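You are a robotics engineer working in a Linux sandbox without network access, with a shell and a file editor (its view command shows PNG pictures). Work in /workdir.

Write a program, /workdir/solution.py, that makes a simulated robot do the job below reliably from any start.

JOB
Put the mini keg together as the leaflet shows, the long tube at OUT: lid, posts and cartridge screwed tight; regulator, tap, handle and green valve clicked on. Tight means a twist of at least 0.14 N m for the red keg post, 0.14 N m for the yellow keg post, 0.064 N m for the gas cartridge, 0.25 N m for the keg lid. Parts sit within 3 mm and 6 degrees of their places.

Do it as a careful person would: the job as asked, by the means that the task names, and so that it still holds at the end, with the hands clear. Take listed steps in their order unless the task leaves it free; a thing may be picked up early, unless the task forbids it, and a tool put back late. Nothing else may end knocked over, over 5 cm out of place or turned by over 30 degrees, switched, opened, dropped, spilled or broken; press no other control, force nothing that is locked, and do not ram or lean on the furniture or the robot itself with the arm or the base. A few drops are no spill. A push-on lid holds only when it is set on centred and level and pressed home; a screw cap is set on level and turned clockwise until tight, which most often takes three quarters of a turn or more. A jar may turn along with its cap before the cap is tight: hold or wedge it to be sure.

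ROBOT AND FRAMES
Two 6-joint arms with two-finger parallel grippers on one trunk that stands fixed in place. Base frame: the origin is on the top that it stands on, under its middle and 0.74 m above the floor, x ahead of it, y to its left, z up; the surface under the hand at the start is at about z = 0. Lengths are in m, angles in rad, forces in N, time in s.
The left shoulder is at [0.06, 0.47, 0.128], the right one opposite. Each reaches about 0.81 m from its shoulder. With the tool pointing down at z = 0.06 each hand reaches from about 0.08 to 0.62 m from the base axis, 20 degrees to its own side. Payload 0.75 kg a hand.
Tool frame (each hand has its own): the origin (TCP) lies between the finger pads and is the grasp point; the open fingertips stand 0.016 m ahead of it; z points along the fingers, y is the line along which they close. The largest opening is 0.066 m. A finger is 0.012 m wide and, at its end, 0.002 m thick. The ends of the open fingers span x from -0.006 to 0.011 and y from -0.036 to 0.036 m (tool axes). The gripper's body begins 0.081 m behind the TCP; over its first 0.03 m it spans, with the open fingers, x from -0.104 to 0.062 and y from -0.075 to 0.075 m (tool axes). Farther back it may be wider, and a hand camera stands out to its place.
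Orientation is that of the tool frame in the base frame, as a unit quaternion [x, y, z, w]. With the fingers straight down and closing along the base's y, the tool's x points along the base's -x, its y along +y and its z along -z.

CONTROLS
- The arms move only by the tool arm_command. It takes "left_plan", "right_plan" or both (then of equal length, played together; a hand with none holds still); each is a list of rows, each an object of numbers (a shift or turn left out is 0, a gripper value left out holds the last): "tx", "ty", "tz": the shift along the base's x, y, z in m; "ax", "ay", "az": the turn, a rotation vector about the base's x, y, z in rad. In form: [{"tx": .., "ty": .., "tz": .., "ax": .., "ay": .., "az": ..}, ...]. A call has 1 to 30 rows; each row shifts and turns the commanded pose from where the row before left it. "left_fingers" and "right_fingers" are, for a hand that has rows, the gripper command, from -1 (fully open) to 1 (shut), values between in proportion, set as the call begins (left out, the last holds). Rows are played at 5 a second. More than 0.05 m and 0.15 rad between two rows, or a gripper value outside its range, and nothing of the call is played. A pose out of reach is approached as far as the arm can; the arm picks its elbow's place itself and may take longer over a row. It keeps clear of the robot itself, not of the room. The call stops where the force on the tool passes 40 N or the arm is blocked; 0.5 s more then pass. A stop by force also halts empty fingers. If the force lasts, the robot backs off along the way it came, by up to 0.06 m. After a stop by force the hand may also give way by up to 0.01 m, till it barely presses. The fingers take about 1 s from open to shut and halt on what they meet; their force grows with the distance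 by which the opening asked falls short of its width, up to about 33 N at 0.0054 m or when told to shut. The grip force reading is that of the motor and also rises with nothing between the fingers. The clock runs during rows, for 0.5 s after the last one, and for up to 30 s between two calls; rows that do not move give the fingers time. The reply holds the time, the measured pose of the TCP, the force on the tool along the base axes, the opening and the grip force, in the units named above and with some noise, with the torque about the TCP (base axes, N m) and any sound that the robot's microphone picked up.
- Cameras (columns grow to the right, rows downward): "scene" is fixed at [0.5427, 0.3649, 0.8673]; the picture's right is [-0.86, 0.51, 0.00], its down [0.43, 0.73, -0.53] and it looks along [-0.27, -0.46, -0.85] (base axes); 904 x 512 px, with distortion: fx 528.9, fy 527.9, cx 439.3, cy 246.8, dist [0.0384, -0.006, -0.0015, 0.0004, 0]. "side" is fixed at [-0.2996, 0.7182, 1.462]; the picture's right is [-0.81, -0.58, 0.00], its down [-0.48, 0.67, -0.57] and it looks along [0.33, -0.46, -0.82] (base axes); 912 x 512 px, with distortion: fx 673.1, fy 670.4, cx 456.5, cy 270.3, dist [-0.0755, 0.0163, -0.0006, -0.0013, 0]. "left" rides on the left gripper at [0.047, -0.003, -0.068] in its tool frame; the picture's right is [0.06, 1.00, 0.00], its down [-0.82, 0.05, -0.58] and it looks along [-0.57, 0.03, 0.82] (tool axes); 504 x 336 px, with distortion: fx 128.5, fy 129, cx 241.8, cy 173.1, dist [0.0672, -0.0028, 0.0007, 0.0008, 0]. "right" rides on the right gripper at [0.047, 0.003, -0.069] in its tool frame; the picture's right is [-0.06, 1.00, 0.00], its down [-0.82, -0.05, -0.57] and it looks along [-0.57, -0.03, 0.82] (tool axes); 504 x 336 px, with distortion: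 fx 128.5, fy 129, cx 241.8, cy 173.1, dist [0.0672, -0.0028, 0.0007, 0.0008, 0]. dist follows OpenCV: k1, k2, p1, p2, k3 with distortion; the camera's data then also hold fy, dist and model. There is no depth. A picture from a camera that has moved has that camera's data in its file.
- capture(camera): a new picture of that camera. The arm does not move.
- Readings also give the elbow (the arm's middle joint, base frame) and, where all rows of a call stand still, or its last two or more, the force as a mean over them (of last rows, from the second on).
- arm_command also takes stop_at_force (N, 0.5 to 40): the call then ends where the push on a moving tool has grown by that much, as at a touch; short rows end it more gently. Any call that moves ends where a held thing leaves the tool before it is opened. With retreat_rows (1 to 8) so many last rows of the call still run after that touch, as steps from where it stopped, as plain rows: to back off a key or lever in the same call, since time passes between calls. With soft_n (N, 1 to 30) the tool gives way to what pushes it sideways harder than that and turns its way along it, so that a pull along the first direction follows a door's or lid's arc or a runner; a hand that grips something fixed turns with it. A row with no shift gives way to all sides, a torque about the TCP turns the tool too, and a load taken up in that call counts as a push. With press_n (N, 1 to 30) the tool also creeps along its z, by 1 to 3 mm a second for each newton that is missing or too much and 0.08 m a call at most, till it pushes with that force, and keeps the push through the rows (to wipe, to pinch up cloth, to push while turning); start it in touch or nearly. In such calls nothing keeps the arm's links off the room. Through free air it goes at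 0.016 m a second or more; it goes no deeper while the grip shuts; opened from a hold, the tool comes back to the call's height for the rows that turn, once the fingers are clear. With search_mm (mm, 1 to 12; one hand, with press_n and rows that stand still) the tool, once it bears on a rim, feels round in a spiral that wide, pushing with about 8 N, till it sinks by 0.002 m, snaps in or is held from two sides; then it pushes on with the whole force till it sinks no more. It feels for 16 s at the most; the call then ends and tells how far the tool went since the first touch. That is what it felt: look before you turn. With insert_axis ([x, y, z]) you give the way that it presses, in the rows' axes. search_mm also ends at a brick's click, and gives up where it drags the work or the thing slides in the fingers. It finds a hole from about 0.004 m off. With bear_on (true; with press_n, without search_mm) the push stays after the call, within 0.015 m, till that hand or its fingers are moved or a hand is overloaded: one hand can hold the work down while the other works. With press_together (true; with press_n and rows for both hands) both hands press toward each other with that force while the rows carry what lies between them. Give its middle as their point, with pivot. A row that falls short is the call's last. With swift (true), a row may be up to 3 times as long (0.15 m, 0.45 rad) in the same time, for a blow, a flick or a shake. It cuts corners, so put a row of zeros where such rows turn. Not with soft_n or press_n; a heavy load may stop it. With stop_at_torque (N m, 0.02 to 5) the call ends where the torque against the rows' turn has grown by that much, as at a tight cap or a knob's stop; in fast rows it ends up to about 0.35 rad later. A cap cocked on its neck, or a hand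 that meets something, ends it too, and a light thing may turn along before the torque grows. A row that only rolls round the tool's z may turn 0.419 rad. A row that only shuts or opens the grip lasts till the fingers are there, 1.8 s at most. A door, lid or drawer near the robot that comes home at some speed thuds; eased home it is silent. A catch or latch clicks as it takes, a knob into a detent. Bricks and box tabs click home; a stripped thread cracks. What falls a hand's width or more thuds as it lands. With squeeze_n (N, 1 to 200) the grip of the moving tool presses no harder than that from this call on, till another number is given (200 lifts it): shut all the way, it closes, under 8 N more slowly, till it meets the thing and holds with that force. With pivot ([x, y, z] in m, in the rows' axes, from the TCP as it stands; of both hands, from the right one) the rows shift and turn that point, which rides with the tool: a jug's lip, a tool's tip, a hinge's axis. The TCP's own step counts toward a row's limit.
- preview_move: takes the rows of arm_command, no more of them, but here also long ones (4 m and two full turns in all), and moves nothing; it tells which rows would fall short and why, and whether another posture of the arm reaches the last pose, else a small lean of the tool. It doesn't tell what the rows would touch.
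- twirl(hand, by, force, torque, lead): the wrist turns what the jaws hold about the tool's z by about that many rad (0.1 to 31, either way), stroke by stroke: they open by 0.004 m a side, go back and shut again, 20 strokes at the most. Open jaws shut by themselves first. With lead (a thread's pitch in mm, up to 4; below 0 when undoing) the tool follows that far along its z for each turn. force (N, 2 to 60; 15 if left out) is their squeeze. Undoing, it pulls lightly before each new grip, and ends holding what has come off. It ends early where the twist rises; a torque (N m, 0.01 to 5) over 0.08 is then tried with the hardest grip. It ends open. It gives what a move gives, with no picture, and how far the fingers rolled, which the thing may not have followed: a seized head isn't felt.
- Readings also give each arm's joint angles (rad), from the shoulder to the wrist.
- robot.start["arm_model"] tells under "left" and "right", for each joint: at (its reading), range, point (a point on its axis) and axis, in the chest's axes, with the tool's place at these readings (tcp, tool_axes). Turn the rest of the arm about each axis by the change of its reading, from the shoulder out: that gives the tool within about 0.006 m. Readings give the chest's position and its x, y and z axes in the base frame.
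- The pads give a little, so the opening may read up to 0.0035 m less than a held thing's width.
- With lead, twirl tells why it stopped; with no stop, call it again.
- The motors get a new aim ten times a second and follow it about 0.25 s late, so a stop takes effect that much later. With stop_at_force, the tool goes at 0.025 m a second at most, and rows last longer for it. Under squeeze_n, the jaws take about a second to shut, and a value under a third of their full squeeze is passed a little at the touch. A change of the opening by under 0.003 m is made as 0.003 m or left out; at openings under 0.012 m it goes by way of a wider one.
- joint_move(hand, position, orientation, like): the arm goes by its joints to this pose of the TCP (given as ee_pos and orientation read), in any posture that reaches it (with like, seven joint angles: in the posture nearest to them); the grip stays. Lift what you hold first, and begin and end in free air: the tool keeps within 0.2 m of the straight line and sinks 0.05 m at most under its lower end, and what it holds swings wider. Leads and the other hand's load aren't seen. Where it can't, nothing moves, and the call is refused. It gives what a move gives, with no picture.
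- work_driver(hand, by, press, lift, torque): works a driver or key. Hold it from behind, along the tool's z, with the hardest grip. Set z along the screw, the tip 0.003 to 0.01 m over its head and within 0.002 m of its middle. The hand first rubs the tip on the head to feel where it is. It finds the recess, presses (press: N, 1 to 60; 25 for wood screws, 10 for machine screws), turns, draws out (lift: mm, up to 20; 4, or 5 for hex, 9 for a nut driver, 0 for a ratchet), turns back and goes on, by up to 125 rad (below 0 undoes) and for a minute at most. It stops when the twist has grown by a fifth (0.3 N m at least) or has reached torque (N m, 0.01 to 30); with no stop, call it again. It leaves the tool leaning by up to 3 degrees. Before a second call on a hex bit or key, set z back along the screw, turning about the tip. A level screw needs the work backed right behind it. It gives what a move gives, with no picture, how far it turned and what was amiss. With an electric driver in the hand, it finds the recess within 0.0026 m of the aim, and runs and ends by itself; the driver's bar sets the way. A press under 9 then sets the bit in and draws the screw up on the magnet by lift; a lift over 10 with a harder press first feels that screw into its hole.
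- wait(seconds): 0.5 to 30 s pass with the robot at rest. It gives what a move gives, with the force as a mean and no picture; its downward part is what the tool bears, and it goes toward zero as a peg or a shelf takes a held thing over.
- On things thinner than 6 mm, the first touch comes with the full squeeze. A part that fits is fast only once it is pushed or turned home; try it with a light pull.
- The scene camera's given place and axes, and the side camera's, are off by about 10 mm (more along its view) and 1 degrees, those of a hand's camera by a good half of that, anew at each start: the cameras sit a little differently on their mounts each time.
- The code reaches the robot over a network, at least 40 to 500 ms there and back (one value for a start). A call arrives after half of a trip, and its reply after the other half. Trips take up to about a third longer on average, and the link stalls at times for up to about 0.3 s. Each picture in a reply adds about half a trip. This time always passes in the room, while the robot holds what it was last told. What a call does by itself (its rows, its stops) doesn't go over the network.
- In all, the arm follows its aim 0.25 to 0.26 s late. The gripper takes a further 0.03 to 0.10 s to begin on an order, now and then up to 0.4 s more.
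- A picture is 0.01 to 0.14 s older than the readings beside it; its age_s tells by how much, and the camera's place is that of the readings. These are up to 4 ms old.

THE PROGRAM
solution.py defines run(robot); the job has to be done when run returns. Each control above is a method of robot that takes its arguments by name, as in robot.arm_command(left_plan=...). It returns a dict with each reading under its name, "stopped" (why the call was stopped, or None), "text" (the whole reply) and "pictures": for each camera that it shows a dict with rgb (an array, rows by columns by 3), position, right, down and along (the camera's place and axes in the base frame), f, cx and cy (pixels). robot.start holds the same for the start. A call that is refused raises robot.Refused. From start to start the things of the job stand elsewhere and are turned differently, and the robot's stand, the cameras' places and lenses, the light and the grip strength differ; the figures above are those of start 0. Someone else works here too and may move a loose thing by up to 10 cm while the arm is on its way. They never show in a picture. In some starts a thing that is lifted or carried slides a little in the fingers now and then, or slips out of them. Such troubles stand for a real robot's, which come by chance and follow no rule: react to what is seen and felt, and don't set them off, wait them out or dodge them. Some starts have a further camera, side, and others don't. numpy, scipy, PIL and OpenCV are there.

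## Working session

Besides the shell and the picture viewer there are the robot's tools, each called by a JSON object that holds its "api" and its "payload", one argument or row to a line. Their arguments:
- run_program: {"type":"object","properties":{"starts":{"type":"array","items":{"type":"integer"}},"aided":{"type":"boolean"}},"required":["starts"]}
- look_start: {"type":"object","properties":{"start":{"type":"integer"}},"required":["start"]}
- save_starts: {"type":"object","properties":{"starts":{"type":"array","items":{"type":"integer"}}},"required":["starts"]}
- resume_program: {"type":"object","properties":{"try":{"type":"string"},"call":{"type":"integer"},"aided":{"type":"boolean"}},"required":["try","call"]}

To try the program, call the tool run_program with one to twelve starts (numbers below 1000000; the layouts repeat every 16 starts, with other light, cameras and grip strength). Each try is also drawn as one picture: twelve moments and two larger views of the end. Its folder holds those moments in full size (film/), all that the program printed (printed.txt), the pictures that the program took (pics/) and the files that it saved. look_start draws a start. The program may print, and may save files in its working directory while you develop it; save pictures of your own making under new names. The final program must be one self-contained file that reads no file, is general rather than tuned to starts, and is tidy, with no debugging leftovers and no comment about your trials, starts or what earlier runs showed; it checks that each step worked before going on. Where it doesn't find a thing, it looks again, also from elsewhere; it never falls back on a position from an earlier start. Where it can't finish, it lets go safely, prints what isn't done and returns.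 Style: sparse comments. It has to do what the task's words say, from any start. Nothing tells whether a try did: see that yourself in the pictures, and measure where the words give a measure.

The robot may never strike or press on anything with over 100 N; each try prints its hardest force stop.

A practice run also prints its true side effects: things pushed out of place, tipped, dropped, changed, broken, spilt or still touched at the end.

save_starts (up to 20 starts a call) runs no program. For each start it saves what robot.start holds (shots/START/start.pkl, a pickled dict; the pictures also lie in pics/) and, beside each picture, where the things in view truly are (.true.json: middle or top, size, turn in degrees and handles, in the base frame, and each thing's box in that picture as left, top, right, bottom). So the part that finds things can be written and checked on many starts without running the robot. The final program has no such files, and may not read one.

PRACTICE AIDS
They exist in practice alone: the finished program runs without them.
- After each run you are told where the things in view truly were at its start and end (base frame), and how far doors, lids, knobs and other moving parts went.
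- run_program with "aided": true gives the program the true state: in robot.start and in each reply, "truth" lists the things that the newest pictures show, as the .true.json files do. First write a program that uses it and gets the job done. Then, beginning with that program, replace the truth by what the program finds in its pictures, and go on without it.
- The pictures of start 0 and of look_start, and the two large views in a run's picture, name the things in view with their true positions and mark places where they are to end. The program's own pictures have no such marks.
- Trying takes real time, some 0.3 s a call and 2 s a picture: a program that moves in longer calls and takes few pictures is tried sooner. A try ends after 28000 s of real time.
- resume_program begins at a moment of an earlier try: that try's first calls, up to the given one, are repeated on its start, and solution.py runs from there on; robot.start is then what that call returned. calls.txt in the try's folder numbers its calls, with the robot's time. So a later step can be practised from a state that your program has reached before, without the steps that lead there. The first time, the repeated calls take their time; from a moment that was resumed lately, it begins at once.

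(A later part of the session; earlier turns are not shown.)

```bash
cd /workdir; ls; wc -l src/*.py dev/*.py; cat src/00_geometry.py src/10_vision.py
```

```text
dev
pics
runs
shots
solution.py
src
start0
tmp
  116 src/00_geometry.py
  280 src/10_vision.py
  119 src/20_hand.py
  151 src/30_kinds.py
  307 src/40_arm.py
  105 src/50_find.py
  199 src/55_parts.py
  111 src/60_survey.py
   61 dev/base.py
   23 dev/exp1.py
   34 dev/kin.py
  138 dev/lathe.py
   89 dev/lib.py
   71 dev/shape.py
   41 dev/vis.py
 1845 total
"""Puts the mini keg together with two arms, guided by their hand cameras."""
import functools
import itertools

import cv2
import numpy as np

MM = 1e-3
DEG = np.pi / 180
UP = np.array([0., 0., 1.])
X, Y, Z = range(3)


class Trouble(Exception):
    """A step didn't work out."""


# ---------------------------------------------------------------- geometry

def norm(v):
    return np.linalg.norm(v, axis=-1)


def unit(v):
    return np.asarray(v, float) / (norm(v)[..., None] + 1e-12)


def wrap(angle):
    return (angle + np.pi) % (2 * np.pi) - np.pi


def turn(axis, angle):
    R = np.zeros(np.shape(angle) + (3, 3))
    i, j = (axis + 1) % 3, (axis + 2) % 3
    R[..., axis, axis] = 1
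    R[..., i, i] = R[..., j, j] = np.cos(angle)
    R[..., j, i] = np.sin(angle)
    R[..., i, j] = -np.sin(angle)
    return R


def rotation(vector):
    return cv2.Rodrigues(np.array(vector, float))[0]


def rotvec(R):
    sine = np.array([R[2, 1] - R[1, 2], R[0, 2] - R[2, 0], R[1, 0] - R[0, 1]]) / 2
    cosine = (np.trace(R) - 1) / 2
    if cosine < -0.9:
        return cv2.Rodrigues(np.array(R))[0].ravel()
    return unit(sine) * np.arctan2(norm(sine), cosine)


def angle_between(a, b):
    return np.arctan2(norm(np.cross(a, b)), np.sum(np.multiply(a, b), -1))


def frame(R=np.eye(3), p=(0., 0., 0.)):
    T = np.zeros(np.broadcast_shapes(np.shape(R)[:-2], np.shape(p)[:-1]) + (4, 4))
    T[..., :3, :3], T[..., :3, 3], T[..., 3, 3] = R, p, 1
    return T


def shift(x=0., y=0., z=0.):
    return frame(p=np.stack(np.broadcast_arrays(x, y, z), -1))


def spin(angle):
    return frame(turn(Z, angle))


def inverse(T):
    R = np.swapaxes(T[..., :3, :3], -1, -2)
    return frame(R, -(R @ T[..., :3, 3:])[..., 0])


def carry(T, points):
    """Points (n x 3, or a single one) taken through one frame or a stack of frames."""
    if np.ndim(points) == 1:
        return T[..., :3, :3] @ np.asarray(points, float) + T[..., :3, 3]
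    offset = T[:3, 3] if T.ndim == 2 else T[..., None, :3, 3]
    return points @ np.swapaxes(T[..., :3, :3], -1, -2) + offset


def nudged(T, step, about):
    """T shifted by step[:3] and turned by step[3:] about a point, all in the outer axes."""
    R = rotation(step[3:])
    return frame(R, about + step[:3] - R @ about) @ T


def difference(A, B, about):
    """The step for which nudged(A, step, about) is B."""
    D = B @ inverse(A)
    return np.r_[carry(D, about) - about, rotvec(D[:3, :3])]


def ring(radius, count, z=0.):
    a = np.arange(count) * 2 * np.pi / count
    return np.stack([radius * np.cos(a), radius * np.sin(a), np.full(count, z)], 1)


def grid(*axes):
    return np.stack(np.meshgrid(*axes, indexing='ij'), -1).reshape(-1, len(axes))


def span(reach, step):
    return np.arange(-round(reach / step), round(reach / step) + 1) * step


def ramp(value, zero, one):
    return np.clip((value - zero) / (one - zero), 0, 1)


def bend(a, b):
    """The least rotation that takes direction a to direction b."""
    return rotation(unit(np.cross(a, b)) * angle_between(a, b))
# ---------------------------------------------------------------- pictures and edge models

class Picture:
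    def __init__(self, data):
        self.rgb = data['rgb']
        self.size = np.array(self.rgb.shape[1::-1])
        self.focal = np.array([data['f'], data.get('fy', data['f'])])
        self.centre = np.array([data['cx'], data['cy']])
        self.dist = data.get('dist', np.zeros(5))
        u, _, v = np.linalg.svd(np.array([data['right'], data['down'], data['along']]).T)
        self.pose = frame(u @ v, data['position'])
        self.free = np.ones(self.rgb.shape[:2], np.uint8)

    @property
    def eye(self):
        return self.pose[:3, 3]

    def pixels(self, Q):
        z = np.maximum(Q[..., 2], 1e-4)
        x, y = np.clip(Q[..., 0] / z, -2.6, 2.6), np.clip(Q[..., 1] / z, -2.6, 2.6)
        k1, k2, p1, p2, k3 = self.dist
        r = x * x + y * y
        u = x * k + 2 * p1 * x * y + p2 * (r + 2 * x * x)
        v = y * k + 2 * p2 * x * y + p1 * (r + 2 * y * y)
        return np.stack([u, v], -1) * self.focal + self.centre

    def project(self, P):
        return self.pixels((P - self.eye) @ self.pose[:3, :3])

    def rays(self, uv):
        Q = np.ones(np.shape(uv)[:-1] + (3,))
        Q[..., :2] = (uv - self.centre) / self.focal
        for _ in range(20):
            Q[..., :2] += 0.7 * (uv - self.pixels(Q)) / self.focal
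        return unit(Q @ self.pose[:3, :3].T)

    def on_level(self, uv, z):
        d = self.rays(uv)
        return self.eye + d * ((z - self.eye[2]) / np.minimum(d[..., 2], -1e-3))[..., None]

    def shows(self, uv):
        inside = ((uv > 3) & (uv < self.size - 4)).all(-1)
        return inside & (sample(self.free, uv, cv2.INTER_NEAREST) > 0)

    @functools.lru_cache(8)
    def gradient(self):
        """Slopes of brightness and colour, along u and along v."""
        r, g, b = cv2.split(cv2.GaussianBlur(self.rgb.astype(np.float32), (0, 0), 0.6))
        F = cv2.merge([(r + g + b) / 120, (r - b) / 40, (2 * g - r - b) / 60])
        return cv2.Scharr(F, -1, 1, 0) / 32, cv2.Scharr(F, -1, 0, 1) / 32

    @functools.lru_cache(24)
    def tint(self):
        """Per pixel: log brightness, redness and yellowness, each against the table's wood."""
        r, g, b = cv2.split(np.log(cv2.GaussianBlur(self.rgb.astype(np.float32), (0, 0), 0.5) + 12))
        image = cv2.merge([(r + g + b) / 3, r - g, g - b])
        uv = self.project(grid(np.arange(0.05, 0.6, 0.01), np.arange(-0.6, 0.33, 0.01), [0]))
        wood = sample(image, uv[self.shows(uv)])
        wood = wood[wood[:, 1] + wood[:, 2] > 0.3]
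        return image - np.float32(np.median(wood, 0) if len(wood) > 50 else [4.9, 0.28, 0.4])

    def slope(self, uv, normal, sign=0):
        """Strength of an edge across normal; with sign, only of one that brightens that way."""
        du, dv = (sample(g, uv) for g in self.gradient())
        across = du * normal[..., :1] + dv * normal[..., 1:]
        along = du * normal[..., 1:] - dv * normal[..., :1]
        strength = np.maximum(norm(across) - 0.7 * norm(along), 0)
        return strength * (sign * across[..., 0] >= 0)


def sample(image, uv, mode=cv2.INTER_LINEAR):
    flat = np.asarray(uv, np.float32).reshape(-1, 2)
    count = len(flat)
    flat = np.resize(flat, (count // 512 + 1, 512, 2))
    out = cv2.remap(image, flat, None, mode, borderMode=cv2.BORDER_REPLICATE)
    return out.reshape((-1,) + image.shape[2:])[:count].reshape(np.shape(uv)[:-1] + image.shape[2:])


class Lathe:
    """A body of revolution. Its profile (r, z in mm) runs up the outside and down any bore."""

    def __init__(self, profile, colour=None, place=np.eye(4), soft=()):
        self.v = np.array(profile, float) * MM
        self.place, self.colour = place, colour
        self.sharp = [i for i in range(len(self.v)) if self.v[i, 0] > 0 and i not in soft]
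        self.d = np.diff(self.v, axis=0)
        self.n = unit(self.d[:, ::-1] * [1, -1])
        self.middle = carry(place, [0, 0, self.v[:, 1].mean()])

    def outline(self, eye, step):
        """Points, with their tangents, on the rims and contours that face the eye."""
        c = carry(inverse(self.place), eye)
        rho, phi = np.hypot(c[0], c[1]), np.arctan2(c[1], c[0])
        limit = (self.n * self.v[:-1]).sum(1) - self.n[:, 1] * c[2]
        points, tangents = [np.zeros((0, 3))], [np.zeros((0, 3))]
        for i in self.sharp:
            way = ring(1, int(np.clip(2 * np.pi * self.v[i, 0] / step, 8, 120)))
            a, b = max(i - 1, 0), min(i, len(self.n) - 1)
            fa, fb = (self.n[k, 0] * (way @ c) > limit[k] for k in (a, b))
            convex = self.n[a, 0] * self.n[b, 1] >= self.n[a, 1] * self.n[b, 0]
            way = way[fa | fb if convex else fa & fb]
            points.append(way * self.v[i, 0] + UP * self.v[i, 1])
            tangents.append(way[:, [1, 0, 2]] * [-1, 1, 0])
        for i in range(len(self.n)):
            count = int(norm(self.d[i]) / step + 0.3)
            if not count or abs(limit[i]) >= self.n[i, 0] * rho:
                continue
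            rz = self.v[i] + self.d[i] * (np.arange(count)[:, None] + 0.5) / count
            for a in phi + np.array([1, -1]) * np.arccos(limit[i] / (self.n[i, 0] * rho)):
                plane = np.array([[np.cos(a), np.sin(a), 0], UP])
                points.append(rz @ plane)
                tangents.append(np.tile(unit(self.d[i]) @ plane, (count, 1)))
        return carry(self.place, np.vstack(points)), np.vstack(tangents) @ self.place[:3, :3].T

    def surface(self, step):
        """Evenly spread points of the outer faces, with their normals."""
        points, normals = [], []
        for v, d, n in zip(self.v, self.d, self.n):
            count = int(norm(d) / step) + 1 if n[0] > -0.1 else 0
            for r, z in v + d * (np.arange(count)[:, None] + 0.5) / max(count, 1):
                way = ring(1, int(2 * np.pi * r * norm(d) / count / step ** 2) + 2)
                points.append(way * r + UP * z)
                normals.append(way * n[0] + UP * n[1])
        return carry(self.place, np.vstack(points)), np.vstack(normals) @ self.place[:3, :3].T

    def corners(self, count=12):
        return carry(self.place, np.vstack([ring(r, count, z) for r, z in self.v if r > 0]))

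    def hit(self, eye, rays):
        """How far each ray gets before it meets the body."""
        c, d = carry(inverse(self.place), eye), rays @ self.place[:3, :3]
        (r0, z0), (dr, dz) = self.v[:-1].T, self.d.T
        flat = np.abs(dz) < 1e-7
        k = np.where(flat, 0, dr / np.where(flat, 1, dz))
        dd, cd, cc = (d[:, :2] ** 2).sum(1)[:, None], (d[:, :2] @ c[:2])[:, None], c[:2] @ c[:2]
        e, g = r0 + k * (c[2] - z0), k * d[:, 2:]
        with np.errstate(all='ignore'):
            t = (z0 - c[2]) / d[:, 2:]
            u = (np.sqrt(cc + 2 * t * cd + t * t * dd) - r0) / dr
            best = np.where(flat & (t > 0) & (u >= 0) & (u <= 1), t, np.inf)
            A, B = dd - g * g, cd - e * g
            root = np.sqrt(B * B - A * (cc - e * e))
            for t in ((-B - root) / A, (-B + root) / A):
                u = (c[2] + t * d[:, 2:] - z0) / dz
                best = np.where(~flat & (t > 0) & (u >= 0) & (u <= 1) & (t < best), t, best)
        return best.min(1)


class Lines:
    """Straight edges between corners (mm); they hide nothing."""

    def __init__(self, corners, closed=True):
        self.v = np.array(list(corners) + list(corners[:1] if closed else []), float) * MM
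        self.middle = self.v.mean(0)

    def outline(self, eye, step):
        points, tangents = [], []
        for a, b in zip(self.v, self.v[1:]):
            count = int(np.clip(norm(b - a) / step, 2, 40))
            points.append(a + (b - a) * np.arange(1, count + 1)[:, None] / (count + 1))
            tangents.append(np.tile(unit(b - a), (count, 1)))
        return np.vstack(points), np.vstack(tangents)

    def hit(self, eye, rays):
        return np.full(len(rays), np.inf)


class Block:
    """A box that stands on z = 0 (sizes in mm); the edges of its top are what shows."""

    def __init__(self, x, y, z):
        self.low, self.high = np.array([-x / 2, -y / 2, 0]) * MM, np.array([x / 2, y / 2, z]) * MM
        top = rectangle(0, 0, z, x / 2, y / 2)
        self.middle, self.outline = top.middle, top.outline

    def hit(self, eye, rays):
        with np.errstate(all='ignore'):
            a, b = (self.low - eye) / rays, (self.high - eye) / rays
        near, far = np.minimum(a, b).max(1), np.maximum(a, b).min(1)
        return np.where((near < far) & (near > 0), near, np.inf)


def rectangle(x, y, z, half_x, half_y):
    return Lines([(x + a * half_x, y + b * half_y, z) for a, b in ((-1, -1), (1, -1), (1, 1), (-1, 1))])


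def hidden(eye, points, blockers):
    """Which points lie behind one of the (bodies, pose) pairs."""
    out = np.zeros(len(points), bool)
    for bodies, T in blockers:
        back = inverse(T)
        origin = carry(back, eye)
        way = carry(back, points) - origin
        for body in bodies:
            out |= body.hit(origin, unit(way)) < norm(way) - 0.6 * MM
    return out


def edge_points(picture, bodies, T, blockers=(), spacing=2.5):
    """The edges of bodies at pose T that the picture can show: points and tangents."""
    eye = carry(inverse(T), picture.eye)
    found = [b.outline(eye, spacing * max(norm(eye - b.middle), 0.03) / picture.focal[0])
             for b in bodies]
    P = carry(T, np.vstack([p for p, _ in found]))
    t = np.vstack([t for _, t in found]) @ T[:3, :3].T
    keep = picture.shows(picture.project(P))
    P, t = P[keep], t[keep]
    keep = ~hidden(picture.eye, P, [(bodies, T), *blockers])
    return P[keep], t[keep]


def edge_normals(picture, P, t):
    uv = picture.project(P)
    way = unit(picture.project(P + 1e-4 * t) - uv)
    return uv, way[..., ::-1] * [-1, 1]


def nearest_edges(picture, uv, normal, reach, sign=0):
    """For each point, the offset in pixels to the likeliest edge along its normal, and its strength."""
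    s = span(reach + 0.5, 0.5)
    g = picture.slope(uv[:, None] + s[:, None] * normal[:, None], normal[:, None], sign)
    left, mid, right = g[:, :-2], g[:, 1:-1], g[:, 2:]
    peaks = np.where((mid >= left) & (mid > right), mid, 0)
    k = (np.sqrt(peaks) * np.exp(-(s[1:-1] / reach) ** 2)).argmax(1)
    at = np.arange(len(k)), k
    bend = np.minimum(left[at] - 2 * mid[at] + right[at], -1e-9)
    return s[k + 1] + 0.5 * np.clip(0.5 * (left[at] - right[at]) / bend, -0.5, 0.5), peaks[at]


class Match:
    """Model edges set against those of one picture, as a linear problem in the model's pose."""

    def __init__(self, picture, P, t, about, reach, sign=0):
        self.uv, normal = edge_normals(picture, P, t)
        self.offset, strength = nearest_edges(picture, self.uv, normal, reach, sign)
        self.trust = np.clip(strength / 0.2, 0, 1) ** 2
        self.reach = reach
        pull = np.stack([((picture.project(P + 1e-5 * e) - self.uv) * normal).sum(1) / 1e-5
                         for e in np.eye(3)], 1)
        self.J = np.hstack([pull, np.cross(P - about, pull)])

    def equations(self, step, slack):
        """Normal equations; slack is how far the camera may be off its place (m, rad)."""
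        miss = self.offset - self.J @ step
        weight = self.trust / (1 + (miss / (0.3 * self.reach)) ** 2)
        H, b = self.J.T @ (self.J * weight[:, None]), self.J.T @ (weight * self.offset)
        ease = np.linalg.inv(np.eye(6) + H * np.repeat(slack, 3) ** 2)
        return ease @ H, ease @ b

    def support(self, step):
        return self.trust * np.exp(-((self.offset - self.J @ step) / 0.8) ** 2)


class Fit:
    """A pose fitted to edges in one or more pictures.

    edges(picture, T) gives the model's edge points; doubt (6 deviations along axes) is how far
    the pose may stray from T while it turns about the model's point pivot."""

    def __init__(self, pictures, edges, T, pivot, doubt, reaches=(4, 3, 2, 1.5), axes=np.eye(3),
                 slack=(0.15 * MM, 0.002), sign=0):
        basis = np.kron(np.eye(2), axes)
        prior = basis @ np.diag(1 / np.square(doubt)) @ basis.T
        self.pose = T
        for reach in reaches:
            about = carry(self.pose, pivot)
            matches = [Match(p, *edges(p, self.pose), about, reach, sign) for p in pictures]
            home, step = difference(self.pose, T, about), np.zeros(6)
            for _ in range(5):
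                self.H, b = (sum(e) for e in zip(*(m.equations(step, slack) for m in matches)))
                step = np.linalg.solve(self.H + prior, b + prior @ home)
            self.pose = nudged(self.pose, step, about)
        self.about = carry(self.pose, pivot)
        self.alone = nudged(self.pose, np.linalg.solve(self.H + prior / 100, b - self.H @ step),
                            self.about)
        self.spread = np.sqrt(np.diag(np.linalg.inv(self.H + prior)))
        support = np.concatenate([m.support(step) for m in matches])
        self.count = len(support)
        self.score = support.sum() / (self.count + 5)
```

```bash
cd /workdir; cat src/20_hand.py src/30_kinds.py
```

```text
# ---------------------------------------------------------------- the robot's shape

UPPER_ARM, FOREARM, HAND = np.array([0.05955, 0., 0.3]), 0.3, 0.1997
TOOL = np.array([[0., 0., 1.], [0., 1., 0.], [-1., 0., 0.]])
JOINT_LOW = np.array([-1.2, -1.3, 0.42, -2.9, 0.28, -2.93])
JOINT_HIGH = np.array([1.2, 1.1, 2.75, 2.9, 2.05, 2.93])
WIDE = 0.066
TIP = np.array([3., 0., 16.]) * MM

# One finger in tool axes (mm), y counted from its own tip: edges in sight, then cross-sections
# (z, least and most x, least and most y).
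FINGER_EDGES = [((-1.28, 0.21, 16.), (7.23, 0.22, 16.), 5),
                ((8.24, 1.46, 16.34), (18.85, 25., -37.54), 14),
                ((-26.39, 6.92, -52.23), (-1.53, 0.2, 16.01), 16),
                ((18.35, 7.22, -52.42), (10.09, 6.05, -43.53), 4),
                ((-19.58, 8.04, -72.), (-19.17, 7.86, -60.), 4)]
FINGER_CUTS = np.array([(16, -1.5, 8, 0.2, 2), (-37.5, -21, 19, 5.4, 25), (-43, -23, 24.5, 6, 27),
                        (-52, -27, 24.5, 7, 28), (-58, -24, 22, 7.5, 28), (-81, -20, 18.5, 8, 28)])
# Balls (x, y, z, radius in mm) that cover the rail, the motor and both camera housings.
BODY_BALLS = np.array(
    [(0, y, -95, 18) for y in range(-60, 61, 20)] + [(0, 0, z, 36) for z in (-125, -160, -195)]
    + [(50, 0, -76, 15), (46, 0, -94, 13), (28, 0, -104, 14), (-45, 0, -135, 20)]
    + [(x, y, z, 18) for x, z in ((-74, -102), (-92, -104), (-92, -128)) for y in (-10, 10)]) * MM


def finger_corners(heights):
    z = np.array(heights, float)
    x0, x1, y0, y1 = (np.interp(-z, -FINGER_CUTS[:, 0], c) for c in FINGER_CUTS.T[1:])
    return np.vstack([np.stack([x, y, z], 1) for x in (x0, (x0 + x1) / 2, x1) for y in (y0, y1)]) * MM


def both_fingers(points, opening):
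    one = points + [0, opening / 2, 0]
    return np.vstack([one, one * [1, -1, 1]])


def hand_balls(opening):
    points = both_fingers(finger_corners((16, 10, 2, -8, -20, -37, -52, -70)), opening)
    return np.vstack([np.c_[points, np.zeros(len(points))], BODY_BALLS])


def finger_edges(opening):
    P = np.vstack([np.linspace(a, b, n + 2)[1:-1] for a, b, n in FINGER_EDGES]) * MM
    t = np.vstack([np.tile(unit(np.subtract(b, a)), (n, 1)) for a, b, n in FINGER_EDGES])
    return both_fingers(P, opening), np.vstack([t, t * [-1, 1, -1]])


def mask_fingers(picture, tool, opening):
    picture.free[:] = 1
    for heights in (np.linspace(16, -52, 18), np.linspace(-37, -72, 12)):
        for points in np.split(both_fingers(finger_corners(heights), opening), 2):
            uv = picture.project(carry(tool, points)).round().astype(np.int32)
            cv2.fillConvexPoly(picture.free, cv2.convexHull(uv), 0)
    picture.free = cv2.erode(picture.free, np.ones((5, 5), np.uint8))


def find_mount(picture, mount, opening):
    """Where the camera truly sits on the hand, from where it sees the fingers."""
    P, t = finger_edges(opening)

    def edges(picture, T):
        keep = picture.shows(picture.project(carry(T, P)))
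        return carry(T, P[keep]), t[keep] @ T[:3, :3].T

    picture.pose = mount
    steps = grid(span(12, 2), span(12, 2), span(20, 2)) * MM @ mount[:3, :3].T
    uv, normal = edge_normals(picture, P + steps[:, None], t)
    score = (np.minimum(picture.slope(uv, normal, -1), 0.4) * picture.shows(uv)).mean(1)
    fits = [Fit([picture], edges, frame(p=step), TIP, np.repeat([5 * MM, 0.015], 3),
                (6, 4, 3, 2, 1.5), slack=(0, 0), sign=-1) for step in steps[np.argsort(-score)[:3]]]
    best = max(fits, key=lambda fit: fit.score)
    return inverse(best.pose) @ mount, best.score


def chain(q):
    """Tool frame, elbow and wrist, seen from the shoulder."""
    upper = turn(Z, q[..., 0]) @ turn(Y, q[..., 1])
    fore = upper @ turn(Y, q[..., 2] - np.pi / 2)
    hand = fore @ turn(X, q[..., 3]) @ turn(Y, q[..., 4]) @ turn(X, q[..., 5])
    elbow = upper @ UPPER_ARM
    wrist = elbow + fore[..., 0] * FOREARM
    return frame(hand @ TOOL, wrist + hand[..., 0] * HAND), elbow, wrist


def unchain(T):
    """Joint angles for tool frames seen from the shoulder; nan where out of reach."""
    w = T[..., :3, 3] - T[..., :3, 2] * HAND
    upper, bend, d = norm(UPPER_ARM), np.arctan2(UPPER_ARM[0], UPPER_ARM[2]), norm(w)
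    with np.errstate(invalid='ignore'):
        lift = np.arccos((upper ** 2 + d * d - FOREARM ** 2) / (2 * upper * d))
        fold = np.arccos((upper ** 2 + FOREARM ** 2 - d * d) / (2 * upper * FOREARM))
    waist = np.arctan2(w[..., 1], w[..., 0])
    shoulder = np.arctan2(norm(w[..., :2]), w[..., 2]) - lift - bend
    elbow = np.pi - fold + bend
    fore = turn(Z, waist) @ turn(Y, shoulder + elbow - np.pi / 2)
    M = np.swapaxes(fore, -1, -2) @ T[..., :3, :3] @ TOOL.T
    return np.stack([waist, shoulder, elbow, np.arctan2(M[..., 1, 0], -M[..., 2, 0]),
                     np.arccos(np.clip(M[..., 0, 0], -1, 1)),
                     np.arctan2(M[..., 0, 1], M[..., 0, 2])], -1)


def jacobian(q, point=np.zeros(3)):
    """How a point of the tool shifts, and how the tool turns, with each joint."""
    T, *moved = chain(q + np.vstack([np.zeros(6), 1e-5 * np.eye(6)]))[0]
    return np.array([difference(T, M, carry(T, point)) for M in moved]).T / 1e-5


def weight_moments(q):
    """The arm's own weight as a moment on the shoulder and on the elbow (N m)."""
    T, elbow, wrist = chain(q)
    out = turn(Z, q[..., 0])[..., 0]
    e, w, z = ((v * out).sum(-1) for v in (elbow, wrist, T[..., :3, 2]))
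    on_elbow = 14.4 * (w - e) + 0.67 * z
    return np.stack([on_elbow + 25.2 * e, on_elbow], -1)


def tool_frame(point, heading, tilt=0.):
    """The tool at a point with its camera's side facing heading; tilt leans the hand that way."""
    return frame(turn(Z, heading) @ turn(Y, tilt) @ np.diag([1., -1., -1.]), point)
# ---------------------------------------------------------------- the things of the job

class Solid:
    """A box, or a cylinder along its z, that the arms keep clear of."""

    def __init__(self, place, half, round=False):
        self.place, self.half, self.round = place, np.array(half), round

    def distance(self, points, T=np.eye(4)):
        P = np.abs(carry(inverse(T @ self.place), points))
        a, b, c = (P[..., k] - self.half[k] for k in range(3))
        if self.round:
            a, b = np.hypot(P[..., 0], P[..., 1]) - self.half[0], -1.
        outside = np.sqrt(sum(np.maximum(d, 0) ** 2 for d in (a, b, c)))
        return outside + np.minimum(np.maximum(np.maximum(a, b), c), 0)


def drum(radius, z0, z1, place=np.eye(4)):
    half = np.array([radius, radius, (z1 - z0) / 2]) * MM
    return Solid(place @ shift(z=(z0 + z1) / 2 * MM), half, round=True)


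def box(low, high, place=np.eye(4)):
    low, high = np.array(low) * MM, np.array(high) * MM
    return Solid(place @ frame(p=(low + high) / 2), (high - low) / 2)


def rod(start, end, radius, colour, soft=()):
    length = norm(np.subtract(end, start))
    return Lathe([(0, 0), (radius, 0), (radius, length), (0, length)], colour,
                 frame(bend(UP, np.subtract(end, start)), np.array(start) * MM), soft)


def filling(body):
    """Cylinders that fill the outside of a turned body."""
    return [drum(max(a[0], b[0]), a[1], b[1], body.place)
            for a, b in zip(body.v / MM, body.v[1:] / MM) if b[1] > a[1]]


class Kind:
    """The shape of a thing: bodies give its edges, solids its bulk."""

    def __init__(self, name, bodies, solids, middle=(0, 0, 0), rests=(np.eye(4),)):
        self.name, self.bodies, self.solids, self.rests = name, bodies, solids, rests
        self.middle = np.array(middle) * MM


class Part(Kind):
    """A part, upright on z = 0 as it is to sit. lies: the (tilt, roll) pairs, in degrees, in
    which it rests; grips: (height, width) of the places at which it may be held, in mm."""

    def __init__(self, name, bodies, lies, grips):
        self.skin = np.vstack([body.corners() for body in bodies])
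        self.height = self.skin[:, 2].max()
        self.grips = np.array(grips) * MM
        turns = [turn(Y, tilt * DEG) @ turn(Z, roll * DEG) for tilt, roll in lies]
        axis_middle = UP * self.height / 2
        rests = [frame(R, -(R @ axis_middle) * [1, 1, 0] - UP * (self.skin @ R[2]).min()) for R in turns]
        super().__init__(name, bodies, sum(map(filling, bodies), []), axis_middle / MM, rests)
        step = np.sqrt(self.height * np.ptp(self.skin[:, 0])) / 4.5
        self.coats = [(body.colour, *body.surface(step / (1 + (body.colour == 'steel'))))
                      for body in bodies]
        self.round = all(np.array_equal(body.place, np.eye(4)) for body in bodies)


class Thing:
    def __init__(self, kind, pose):
        self.kind, self.pose = kind, pose

    @property
    def middle(self):
        return carry(self.pose, self.kind.middle)

    def distance(self, points):
        return np.min([s.distance(points, self.pose) for s in self.kind.solids], axis=0)


def obstacle(name, *solids):
    return Thing(Kind(name, [], solids), np.eye(4))


def tube(name, length):
    profile = [(0, 0), (3.8, 0), (3.8, length - 2), (7, length - 2), (7, length), (3, length), (3, 5)]
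    shaft, flange = Lathe(profile[:3], 'mirror', soft=(2,)), Lathe(profile[2:], 'steel', soft=(0, 4))
    return Part(name, [shaft, flange], [(0, 0), (90 - 183 / length, 0)], [(length - 1, 14)])


def post(name, colour):
    profile = [(0, 13), (8.2, 13), (8.2, 0), (12.9, 0), (12.9, 14.2), (8.7, 14.2), (8.7, 32.8), (3, 32.8),
               (3, 20)]
    return Part(name, [Lathe(profile, colour, soft=(1, 8))], [(0, 0), (90, 0), (180, 0)],
                [(8, 26), (24, 17.4)])


def coupler(colour):
    return Lathe([(0, 17), (9.4, 17), (9.4, 0), (15, 0), (15, 17.5), (12.5, 17.5), (12.5, 31), (0, 31)],
                 colour, soft=(1,))


def block(name, x, y, z, holes):
    rims = [Lines(ring(r, 8, z) + [along, 0, 0]) for along, r in holes]
    kind = Kind(name, [Block(x, y, z), *rims], [box((-x / 2, -y / 2, 0), (x / 2, y / 2, z))], (0, 0, z))
    kind.holes = [shift(along * MM, 0, 4 * MM) for along, _ in holes]
    return kind


DECK, PORT_X, PORT_TOP, NECK_TOP = 114., 58., 124., 126.
LABEL = np.array([47.5, -34., DECK])
PORT = [(7, DECK), (7, PORT_TOP), (4.7, PORT_TOP), (4.7, 90)]
KEG = Kind('keg', [
    Lathe([(0, 0), (87.6, 0), (87.6, 12), (86, 12), (86, 109.6), (82.2, DECK), (18.2, DECK),
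           (18.2, NECK_TOP), (16.2, NECK_TOP), (16.2, 60)], soft=(2, 3, 9)),
    *(Lathe(PORT, place=shift(side * PORT_X * MM), soft=(3,)) for side in (-1, 1)),
    *(rectangle(*LABEL * [side, 1, 1], 12.2, 7) for side in (-1, 1))],
    [drum(88, 0, 14), drum(86, 0, DECK), drum(18, 0, NECK_TOP),
     *(drum(7, 0, PORT_TOP, shift(side * PORT_X * MM)) for side in (-1, 1))], (0, 0, DECK))
KEG_BULK = Lathe([(0, 0), (90, 0), (90, DECK), (0, DECK)])

LEAN = frame(turn(Y, 30 * DEG))
LEAFLET = Kind('leaflet', [Lines(carry(LEAN, np.array(
    [(0, -210, 310), (0, -210, 0), (0, 210, 0), (0, 210, 310)])), closed=False)],
    [box((0, -212, 0), (120, 212, 315), LEAN)])

GASKET = Part('gasket', [Lathe([(20.2, 0), (27, 0), (27, 6), (20.2, 6), (20.2, 0)], 'orange', soft=(4,))],
              [(0, 0)], [(3, 54)])
LID = Part('lid', [Lathe([(19.5, 0), (26.8, 0), (26.8, 14)], 'mirror', soft=(2,)),
                   Lathe([(26.8, 14), (5, 14), (5, 8)], 'steel', soft=(2,))],
           [(0, 0)], [(7, 54)])
VALVE = Part('green valve', [Lathe([(0, 0), (4.6, 0), (4.6, 6), (8.7, 6), (8.7, 20.8), (7.5, 22), (0, 22)],
                                   'green', soft=(5,))], [(0, 0), (90, 0), (180, 0)], [(14, 17.4)])
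SHORT_TUBE, LONG_TUBE = tube('short tube', 36), tube('long tube', 106)
POPPET = Part('poppet', [Lathe([(0, 0), (2.7, 0), (2.7, 6), (5, 6), (5, 17)], 'mirror', soft=(2, 4)),
                         Lathe([(5, 17), (5, 19), (3, 22), (3, 25), (0, 25)], 'steel', soft=(0, 2))],
              [(0, 0), (90, 0)], [(15, 10)])
RED_POST, YELLOW_POST = post('red post', 'red'), post('yellow post', 'yellow')
REGULATOR = Part('regulator', [
    coupler('steel'), Lathe([(9.6, 31), (9.6, 40), (4.8, 40), (4.8, 32), (0, 32)], 'steel', soft=(3,)),
    rod((0, -12, 34), (0, -22, 34), 13.2, 'black')], [(0, 0), (99, 6), (99, 174)], [(10, 30)])
TAP = Part('tap', [
    coupler('black'), rod((0, 0, 31), (0, 0, 41), 2.8, 'steel', (1,)),
    rod((0, -12, 24), (0, -35.5, 24), 2.7, 'steel', (1, 2)), rod((0, -35.5, 24), (0, -47, 11.5), 2.7, 'steel', (1,))],
    [(0, 0), (98, -14), (98, 194)], [(10, 30)])
HANDLE = Part('handle', [Lathe([(0, 9), (4, 9), (4, 0), (9.6, 0), (9.6, 10), (12, 44), (9, 50), (0, 50)],
                               'brown', soft=(1,))], [(0, 0), (87, 0)], [(30, 22)])
CARTRIDGE = Part('cartridge', [Lathe([(0, 0), (4, 0), (4, 8), (8.9, 18.3), (8.9, 56), (4.8, 64), (0, 64)],
                                     'gold', soft=(2, 3, 4))], [(0, 0), (90, 0)], [(42, 18)])
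BLOCKS = [block('tube block', 150, 60, 22, [(-54, 4.5), (-18, 4.5), (18, 3.2), (54, 3.2)]),
          block('cartridge block', 50, 50, 30, [(0, 9.5)]), block('valve block', 44, 44, 16, [(0, 5)])]
TUBE_BLOCK, CARTRIDGE_BLOCK, VALVE_BLOCK = BLOCKS
PARTS = [GASKET, LID, VALVE, SHORT_TUBE, LONG_TUBE, POPPET, POPPET, RED_POST, YELLOW_POST, REGULATOR, TAP,
         HANDLE, CARTRIDGE]
```

```bash
cd /workdir; cat src/40_arm.py
```

```text
# ---------------------------------------------------------------- moving

DEBUG = 1
SAG = np.array([0., -2.2, -2., 0., 0., 0.]) * 1e-3
FRICTION = np.array([2.5, 1.3, 1.4, 3.3, 2.8, 2.8]) * 1e-3
ROW_SHIFT, ROW_TURN = 0.048, 0.145
JOINT_COST = np.array([2.5, 2.5, 2., 1., 1.2, 0.8])


class Stopped(Trouble):
    """The robot ended a move by itself."""


def usable(q, spare=0.):
    with np.errstate(invalid='ignore'):
        inside = ((q > JOINT_LOW + spare) & (q < JOINT_HIGH - spare)).all(-1)
        return inside & (q[..., 4] < 1.94 + 0.11 * np.cos(q[..., 5]) - spare)


def effort(a, b):
    return norm((a - b) * JOINT_COST)


class Arm:
    def __init__(self, world, side):
        self.world, self.side = world, side
        start = world.reading
        model = start['arm_model'][side]
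        axes = np.array(model['axis'])
        self.signs = np.array([1, 1, 1, -1, 1, -1]) if axes[0, 2] < 0 else np.ones(6)
        self.signs[0] = np.sign(axes[0, 2])
        self.shoulder = np.round(np.add(model['point'][1], start['chest position']), 3)
        self.facing = -np.sign(self.shoulder[1]) * 0.7
        self.aim = self.nominal(self.angles(model['at']))
        self.told_mount = inverse(self.aim) @ Picture(start['pictures'][side]).pose
        self.seen_mount = self.told_mount
        self.errors = np.zeros(17)
        self.trim = np.zeros((2, 6))
        self.aim_known = False
        self.load = self.grip = None

    def read(self, name):
        return np.array(self.world.reading[f'{self.side}_{name}'])

    def angles(self, reading):
        return np.delete(reading, 2) * self.signs

    @property
    def q(self):
        """The joint angles, sharpened by the finer reading of the tool's position."""
        q = self.angles(self.read('joint angles'))
        J = jacobian(q)[:3]
        miss = self.read('ee_pos') - self.nominal(q)[:3, 3]
        return q + J.T @ np.linalg.solve(J @ J.T + 0.02 * np.eye(3), miss)

    @property
    def opening(self):
        return float(self.read('opening'))

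    @property
    def pose(self):
        return self.tool(self.q)

    def nominal(self, q):
        return frame(p=self.shoulder) @ chain(q)[0]

    # errors: joint offsets (6), give under the arm's weight (2), base shift (3), camera mount (6)

    def bent(self, q, errors):
        give = np.zeros(np.shape(q))
        give[..., 1:3] = weight_moments(q) * errors[6:8]
        return errors[:6] + give

    def tool(self, q, errors=None):
        errors = self.errors if errors is None else errors
        return frame(p=self.shoulder + errors[8:11]) @ chain(q + self.bent(q, errors))[0]

    def mount(self, errors=None):
        return nudged(self.seen_mount, (self.errors if errors is None else errors)[11:], TIP)

    def solve(self, T):
        true = unchain(frame(p=-self.shoulder - self.errors[8:11]) @ T)
        return true - self.bent(true - self.errors[:6], self.errors)

    def reaches(self, q, spare=0.):
        return usable(q - self.facing * np.eye(6)[0], spare)

    def look(self):
        data = self.world.call('capture', camera=self.side)['pictures'][self.side]
        picture = Picture(data)
        picture.arm, picture.q, picture.opening = self, self.q, self.opening
        self.place_camera(picture)
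        mask_fingers(picture, picture.tool, picture.opening)
        return picture

    def place_camera(self, picture):
        picture.tool = self.tool(picture.q)
        picture.pose = picture.tool @ self.mount()

    def lead(self, q, sense):
        """How far the motors' aim has to run ahead of joints that move this way."""
        loads = np.r_[1, weight_moments(q), 1, 1, 1]
        trim = (self.trim[0] * (1 - sense) + self.trim[1] * (1 + sense)) / 2
        return (SAG + FRICTION * sense) * loads + np.eye(6)[1] * 2e-3 * sense + trim

    def send(self, aims, opening=None, **options):
        """Plays tool frames as rows; returns why the robot stopped, if it did."""
        rows = []
        for T in aims:
            step = difference(self.aim, T, self.aim[:3, 3])
            count = int(max(norm(step[:3]) / ROW_SHIFT, norm(step[3:]) / ROW_TURN)) + 1
            rows += [dict(zip(('tx', 'ty', 'tz', 'ax', 'ay', 'az'), (step / count).tolist()))] * count
            self.aim = T
        if opening is not None:
            options[f'{self.side}_fingers'] = float(np.clip(1 - 2 * opening / WIDE, -1, 1))
        for first in range(0, len(rows), 30):
            reply = self.world.call('arm_command', **{f'{self.side}_plan': rows[first:first + 30]},
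                                    **options)
            if reply['stopped']:
                self.aim, self.aim_known = self.nominal(self.q), False
                return reply['stopped']
        return None

    def follow(self, path, rest=1, learn=0., play=2e-3, **options):
        """Goes through joint angles, a row each; learn is the share of the final miss to trim."""
        behind, aims = self.q, []
        for q in path:
            behind = np.clip(behind, q - play, q + play)
            sense = (q - behind) / play
            aims.append(q + self.lead(q, sense))
        stopped = self.send(self.nominal(np.array(aims + aims[-1:] * rest)), **options)
        if stopped and 'stop_at_force' not in options:
            raise Stopped(stopped)
        short = np.clip(path[-1] - self.q, -0.012, 0.012)
        self.trim += learn * short * np.array([(sense < -0.9) + 0.5 * (sense > 0.9),
                                               (sense > 0.9) + 0.5 * (sense < -0.9)])
        return stopped

    def line(self, start, goal, step=0.01, step_turn=0.08):
        """Tool frames along the straight way, without its start."""
        way = difference(start, goal, start[:3, 3])
        count = int(max(norm(way[:3]) / step, norm(way[3:]) / step_turn)) + 1
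        return np.array([nudged(start, way * (k + 1) / count, start[:3, 3]) for k in range(count)])

    def slide(self, goal, step=0.008, **options):
        path = self.solve(self.line(self.pose, goal, step))
        if not self.reaches(path, -0.1).all():
            raise Trouble('out of reach')
        return self.follow(np.vstack([path[:-1], (path[-2:].mean(0) + path[-1]) / 2, path[-1]]), **options)

    def fix_aim(self):
        """Makes the pose that the robot holds known again. The hand has to be in free air."""
        q = self.q
        T = self.nominal(q + self.lead(q, 0))
        v = rotvec(T[:3, :3])
        quaternion = np.r_[unit(v) * np.sin(norm(v) / 2), np.cos(norm(v) / 2)]
        try:
            self.world.call('joint_move', hand=self.side, position=T[:3, 3].tolist(),
                            orientation=quaternion.tolist(), like=self.read('joint angles').tolist())
        except self.world.robot.Refused:
            return
        self.aim, self.aim_known = T, True

    def travel(self, goal, rest=1, opening=None):
        """Goes to joint angles on a way that clears everything known, slowly where it is close."""
        if not self.aim_known and self.room(self.q) > 0.025:
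            self.fix_aim()
        stops, path = self.route(self.q, goal, max(opening or 0, self.opening)), []
        for a, b in zip(stops, stops[1:]):
            q = np.linspace(a, b, int(effort(a, b) / 0.1) + 3)
            T = self.tool(q)
            steps = np.array([difference(A, B, A[:3, 3]) for A, B in zip(T, T[1:])])
            pace = np.clip(self.room(q[1:]) + 0.002, 0.01, 0.03 if self.load else 0.044)
            rows = np.r_[0, np.cumsum(np.maximum((norm(steps[:, :3]) + 0.06 * norm(steps[:, 3:])) / pace,
                                                 norm(steps[:, 3:]) / 0.135))]
            times = np.r_[np.linspace(0, rows[-1], int(rows[-1]) + 2)[1:-1], max(rows[-1] - 0.2, 0), rows[-1]]
            path += list(a + (b - a) * np.interp(times, rows, np.linspace(0, 1, len(q)))[:, None])
        self.trim *= 0.5
        self.follow(path, rest, opening=opening)
        if rest and np.abs(self.q - goal).max() > 0.018:
            self.aim_known = False

    def route(self, start, goal, opening):
        """The shortest clear way over raised and random stops, checked lazily."""
        ends, dice = np.array([start, goal]), self.world.dice
        at_ends = self.room(ends, opening) - 2.5 * MM
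        T = self.tool(ends)
        backed = [shift(z=up) @ T @ shift(z=-back) for up in (0, 0.03, 0.08, 0.15) for back in (0, 0.05)]
        nodes = self.solve(np.vstack(backed[1:]))
        for margin, count in ((0.025, 0), (0.025, 40), (0.02, 150), (0.012, 150), (0.005, 300)):

            def spare(q):
                need = np.minimum((at_ends + 1.6 * margin * effort(q[:, None], ends)).min(1), margin)
                return self.room(q, opening) - need

            def clear(a, b):
                return spare(np.linspace(a, b, int(effort(a, b) / 0.05) + 3)).min() >= 0

            if not count and clear(start, goal):
                return ends
            mixed = start + (goal - start) * np.clip(dice.uniform(-0.5, 1.5, (count, 1)), 0, 1)
            noise = (dice.normal(size=(count, 6)) - np.eye(6)[1]) * dice.uniform(0.03, 0.45, (count, 1))
            tried = np.vstack([nodes, mixed + noise])
            tried = tried[self.reaches(tried)]
            stops = shortest_way(np.vstack([ends, tried[spare(tried) > 0]]), clear) if len(tried) else None
            if stops is not None:
                return stops
        raise Trouble('no clear way')

    def balls(self, q, opening=None):
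        """Centres and radii of balls that cover the hand, the load and the links."""
        hand = hand_balls(self.opening if opening is None else opening)
        _, elbow, wrist = chain(q + self.bent(q, self.errors))
        links = [wrist + (elbow - wrist) * k / 6 for k in range(1, 7)] + [elbow * 0.8, elbow * 0.6]
        centres = [carry(self.tool(q), hand[:, :3]), np.stack(links, -2) + self.shoulder]
        return np.concatenate(centres, -2), np.r_[hand[:, 3], np.full(len(links), 0.04)]

    def room(self, q, opening=None, ignore=()):
        """The least distance from the arm, and from what it holds, to anything else."""
        centres, radii = self.balls(q, opening)
        if self.load:
            skin = carry(self.tool(q) @ self.grip, self.load.kind.skin)
            centres, radii = np.concatenate([centres, skin], -2), np.r_[radii, np.zeros(skin.shape[-2])]
        return self.world.room(centres, radii, self, (self.load, *ignore))

    def settle(self, goal, point, within=0.5 * MM, height=1 * MM, tries=5):
        """Brings a point of the tool to where goal puts it, mostly with the light wrist joints."""
        weight = 2.5 / np.array([within, within, height, 0.02, 0.02, 0.04])
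        for left in range(tries, -1, -1):
            q = self.q
            miss = difference(self.tool(q), goal, carry(self.tool(q), point))
            print('     settle', (miss * 1e3).round(1)) if DEBUG > 1 else 0
            if not left or norm(miss[:2]) < within and (np.abs(miss * weight) < 2.5).all():
                return miss
            J = jacobian(q, point) * weight[:, None]
            stiff = 1e3 / np.array([3, 2, 4, 20, 20, 20])
            for _ in range(2):
                step = np.linalg.solve(J.T @ J + np.diag(stiff ** 2), J.T @ (weight * miss))
                stiff[:3] = np.where(np.abs(step[:3]) < 1.2e-3, 1e5, 100)
            self.follow([q + step], learn=0.6, play=0.5e-3)

    def set_fingers(self, opening, squeeze=200.):
        self.send([self.aim], opening, squeeze_n=squeeze)


def shortest_way(nodes, clear):
    """From nodes[0] to nodes[1] over links that pass clear()."""
    cost = effort(nodes[:, None], nodes) + 0.5
    checked = set()
    for _ in range(150):
        total, came = cost[0].copy(), np.zeros(len(nodes), int)
        for _ in range(4):
            via = total[:, None] + cost
            better = via.min(0) < total
            came, total = np.where(better, via.argmin(0), came), np.minimum(total, via.min(0))
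        if not np.isfinite(total[1]):
            return None
        way = [1]
        while way[0]:
            way.insert(0, came[way[0]])
        for a, b in zip(way, way[1:]):
            if (a, b) not in checked and not clear(nodes[a], nodes[b]):
                cost[a, b] = cost[b, a] = np.inf
                break
            checked.add((a, b))
        else:
            return nodes[way]
    return None


class World:
    """The robot and everything that it knows of."""

    def __init__(self, robot):
        self.robot, self.reading = robot, robot.start
        self.dice = np.random.default_rng(0)
        self.arms = [Arm(self, side) for side in ('right', 'left')]
        fixtures = [drum(50, 0, 60), drum(32, 0, 1000), box((690, -900, 0), (900, 900, 900)),
                    box((-300, -900, 0), (900, -640, 900))]
        for arm in self.arms:
            foot = frame(p=arm.shoulder * [1, 1, 0])
            fixtures += [drum(112, 0, 22, foot), drum(65, 0, 150, foot)]
        self.things = [obstacle('stand and walls', *fixtures)]

    def call(self, control, **arguments):
        reply = getattr(self.robot, control)(**arguments)
        if 'clock' in reply:
            self.reading = reply
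        return reply

    def other(self, arm):
        return self.arms[arm is self.arms[0]]

    def room(self, centres, radii, arm, ignore=(), table=True):
        least = np.minimum(centres[..., 2] - radii if table else 0.1, np.full(centres.shape[:-1], 0.1))
        flat = centres.reshape(-1, 3)
        low, high = flat.min(0), flat.max(0)
        for thing in self.things:
            for solid in thing.kind.solids if thing not in ignore else ():
                middle = carry(thing.pose, solid.place[:3, 3])
                if norm(middle - np.clip(middle, low, high)) < norm(solid.half) + 0.08:
                    least = np.minimum(least, solid.distance(centres, thing.pose) - radii)
        others, sizes = self.other(arm).balls(self.other(arm).q)
        for centre, size in zip(others[::4], sizes[::4]):
            if norm(centre - np.clip(centre, low, high)) < 0.2:
                least = np.minimum(least, norm(centres - centre) - radii - size - 0.04)
        return least.min(-1)
```

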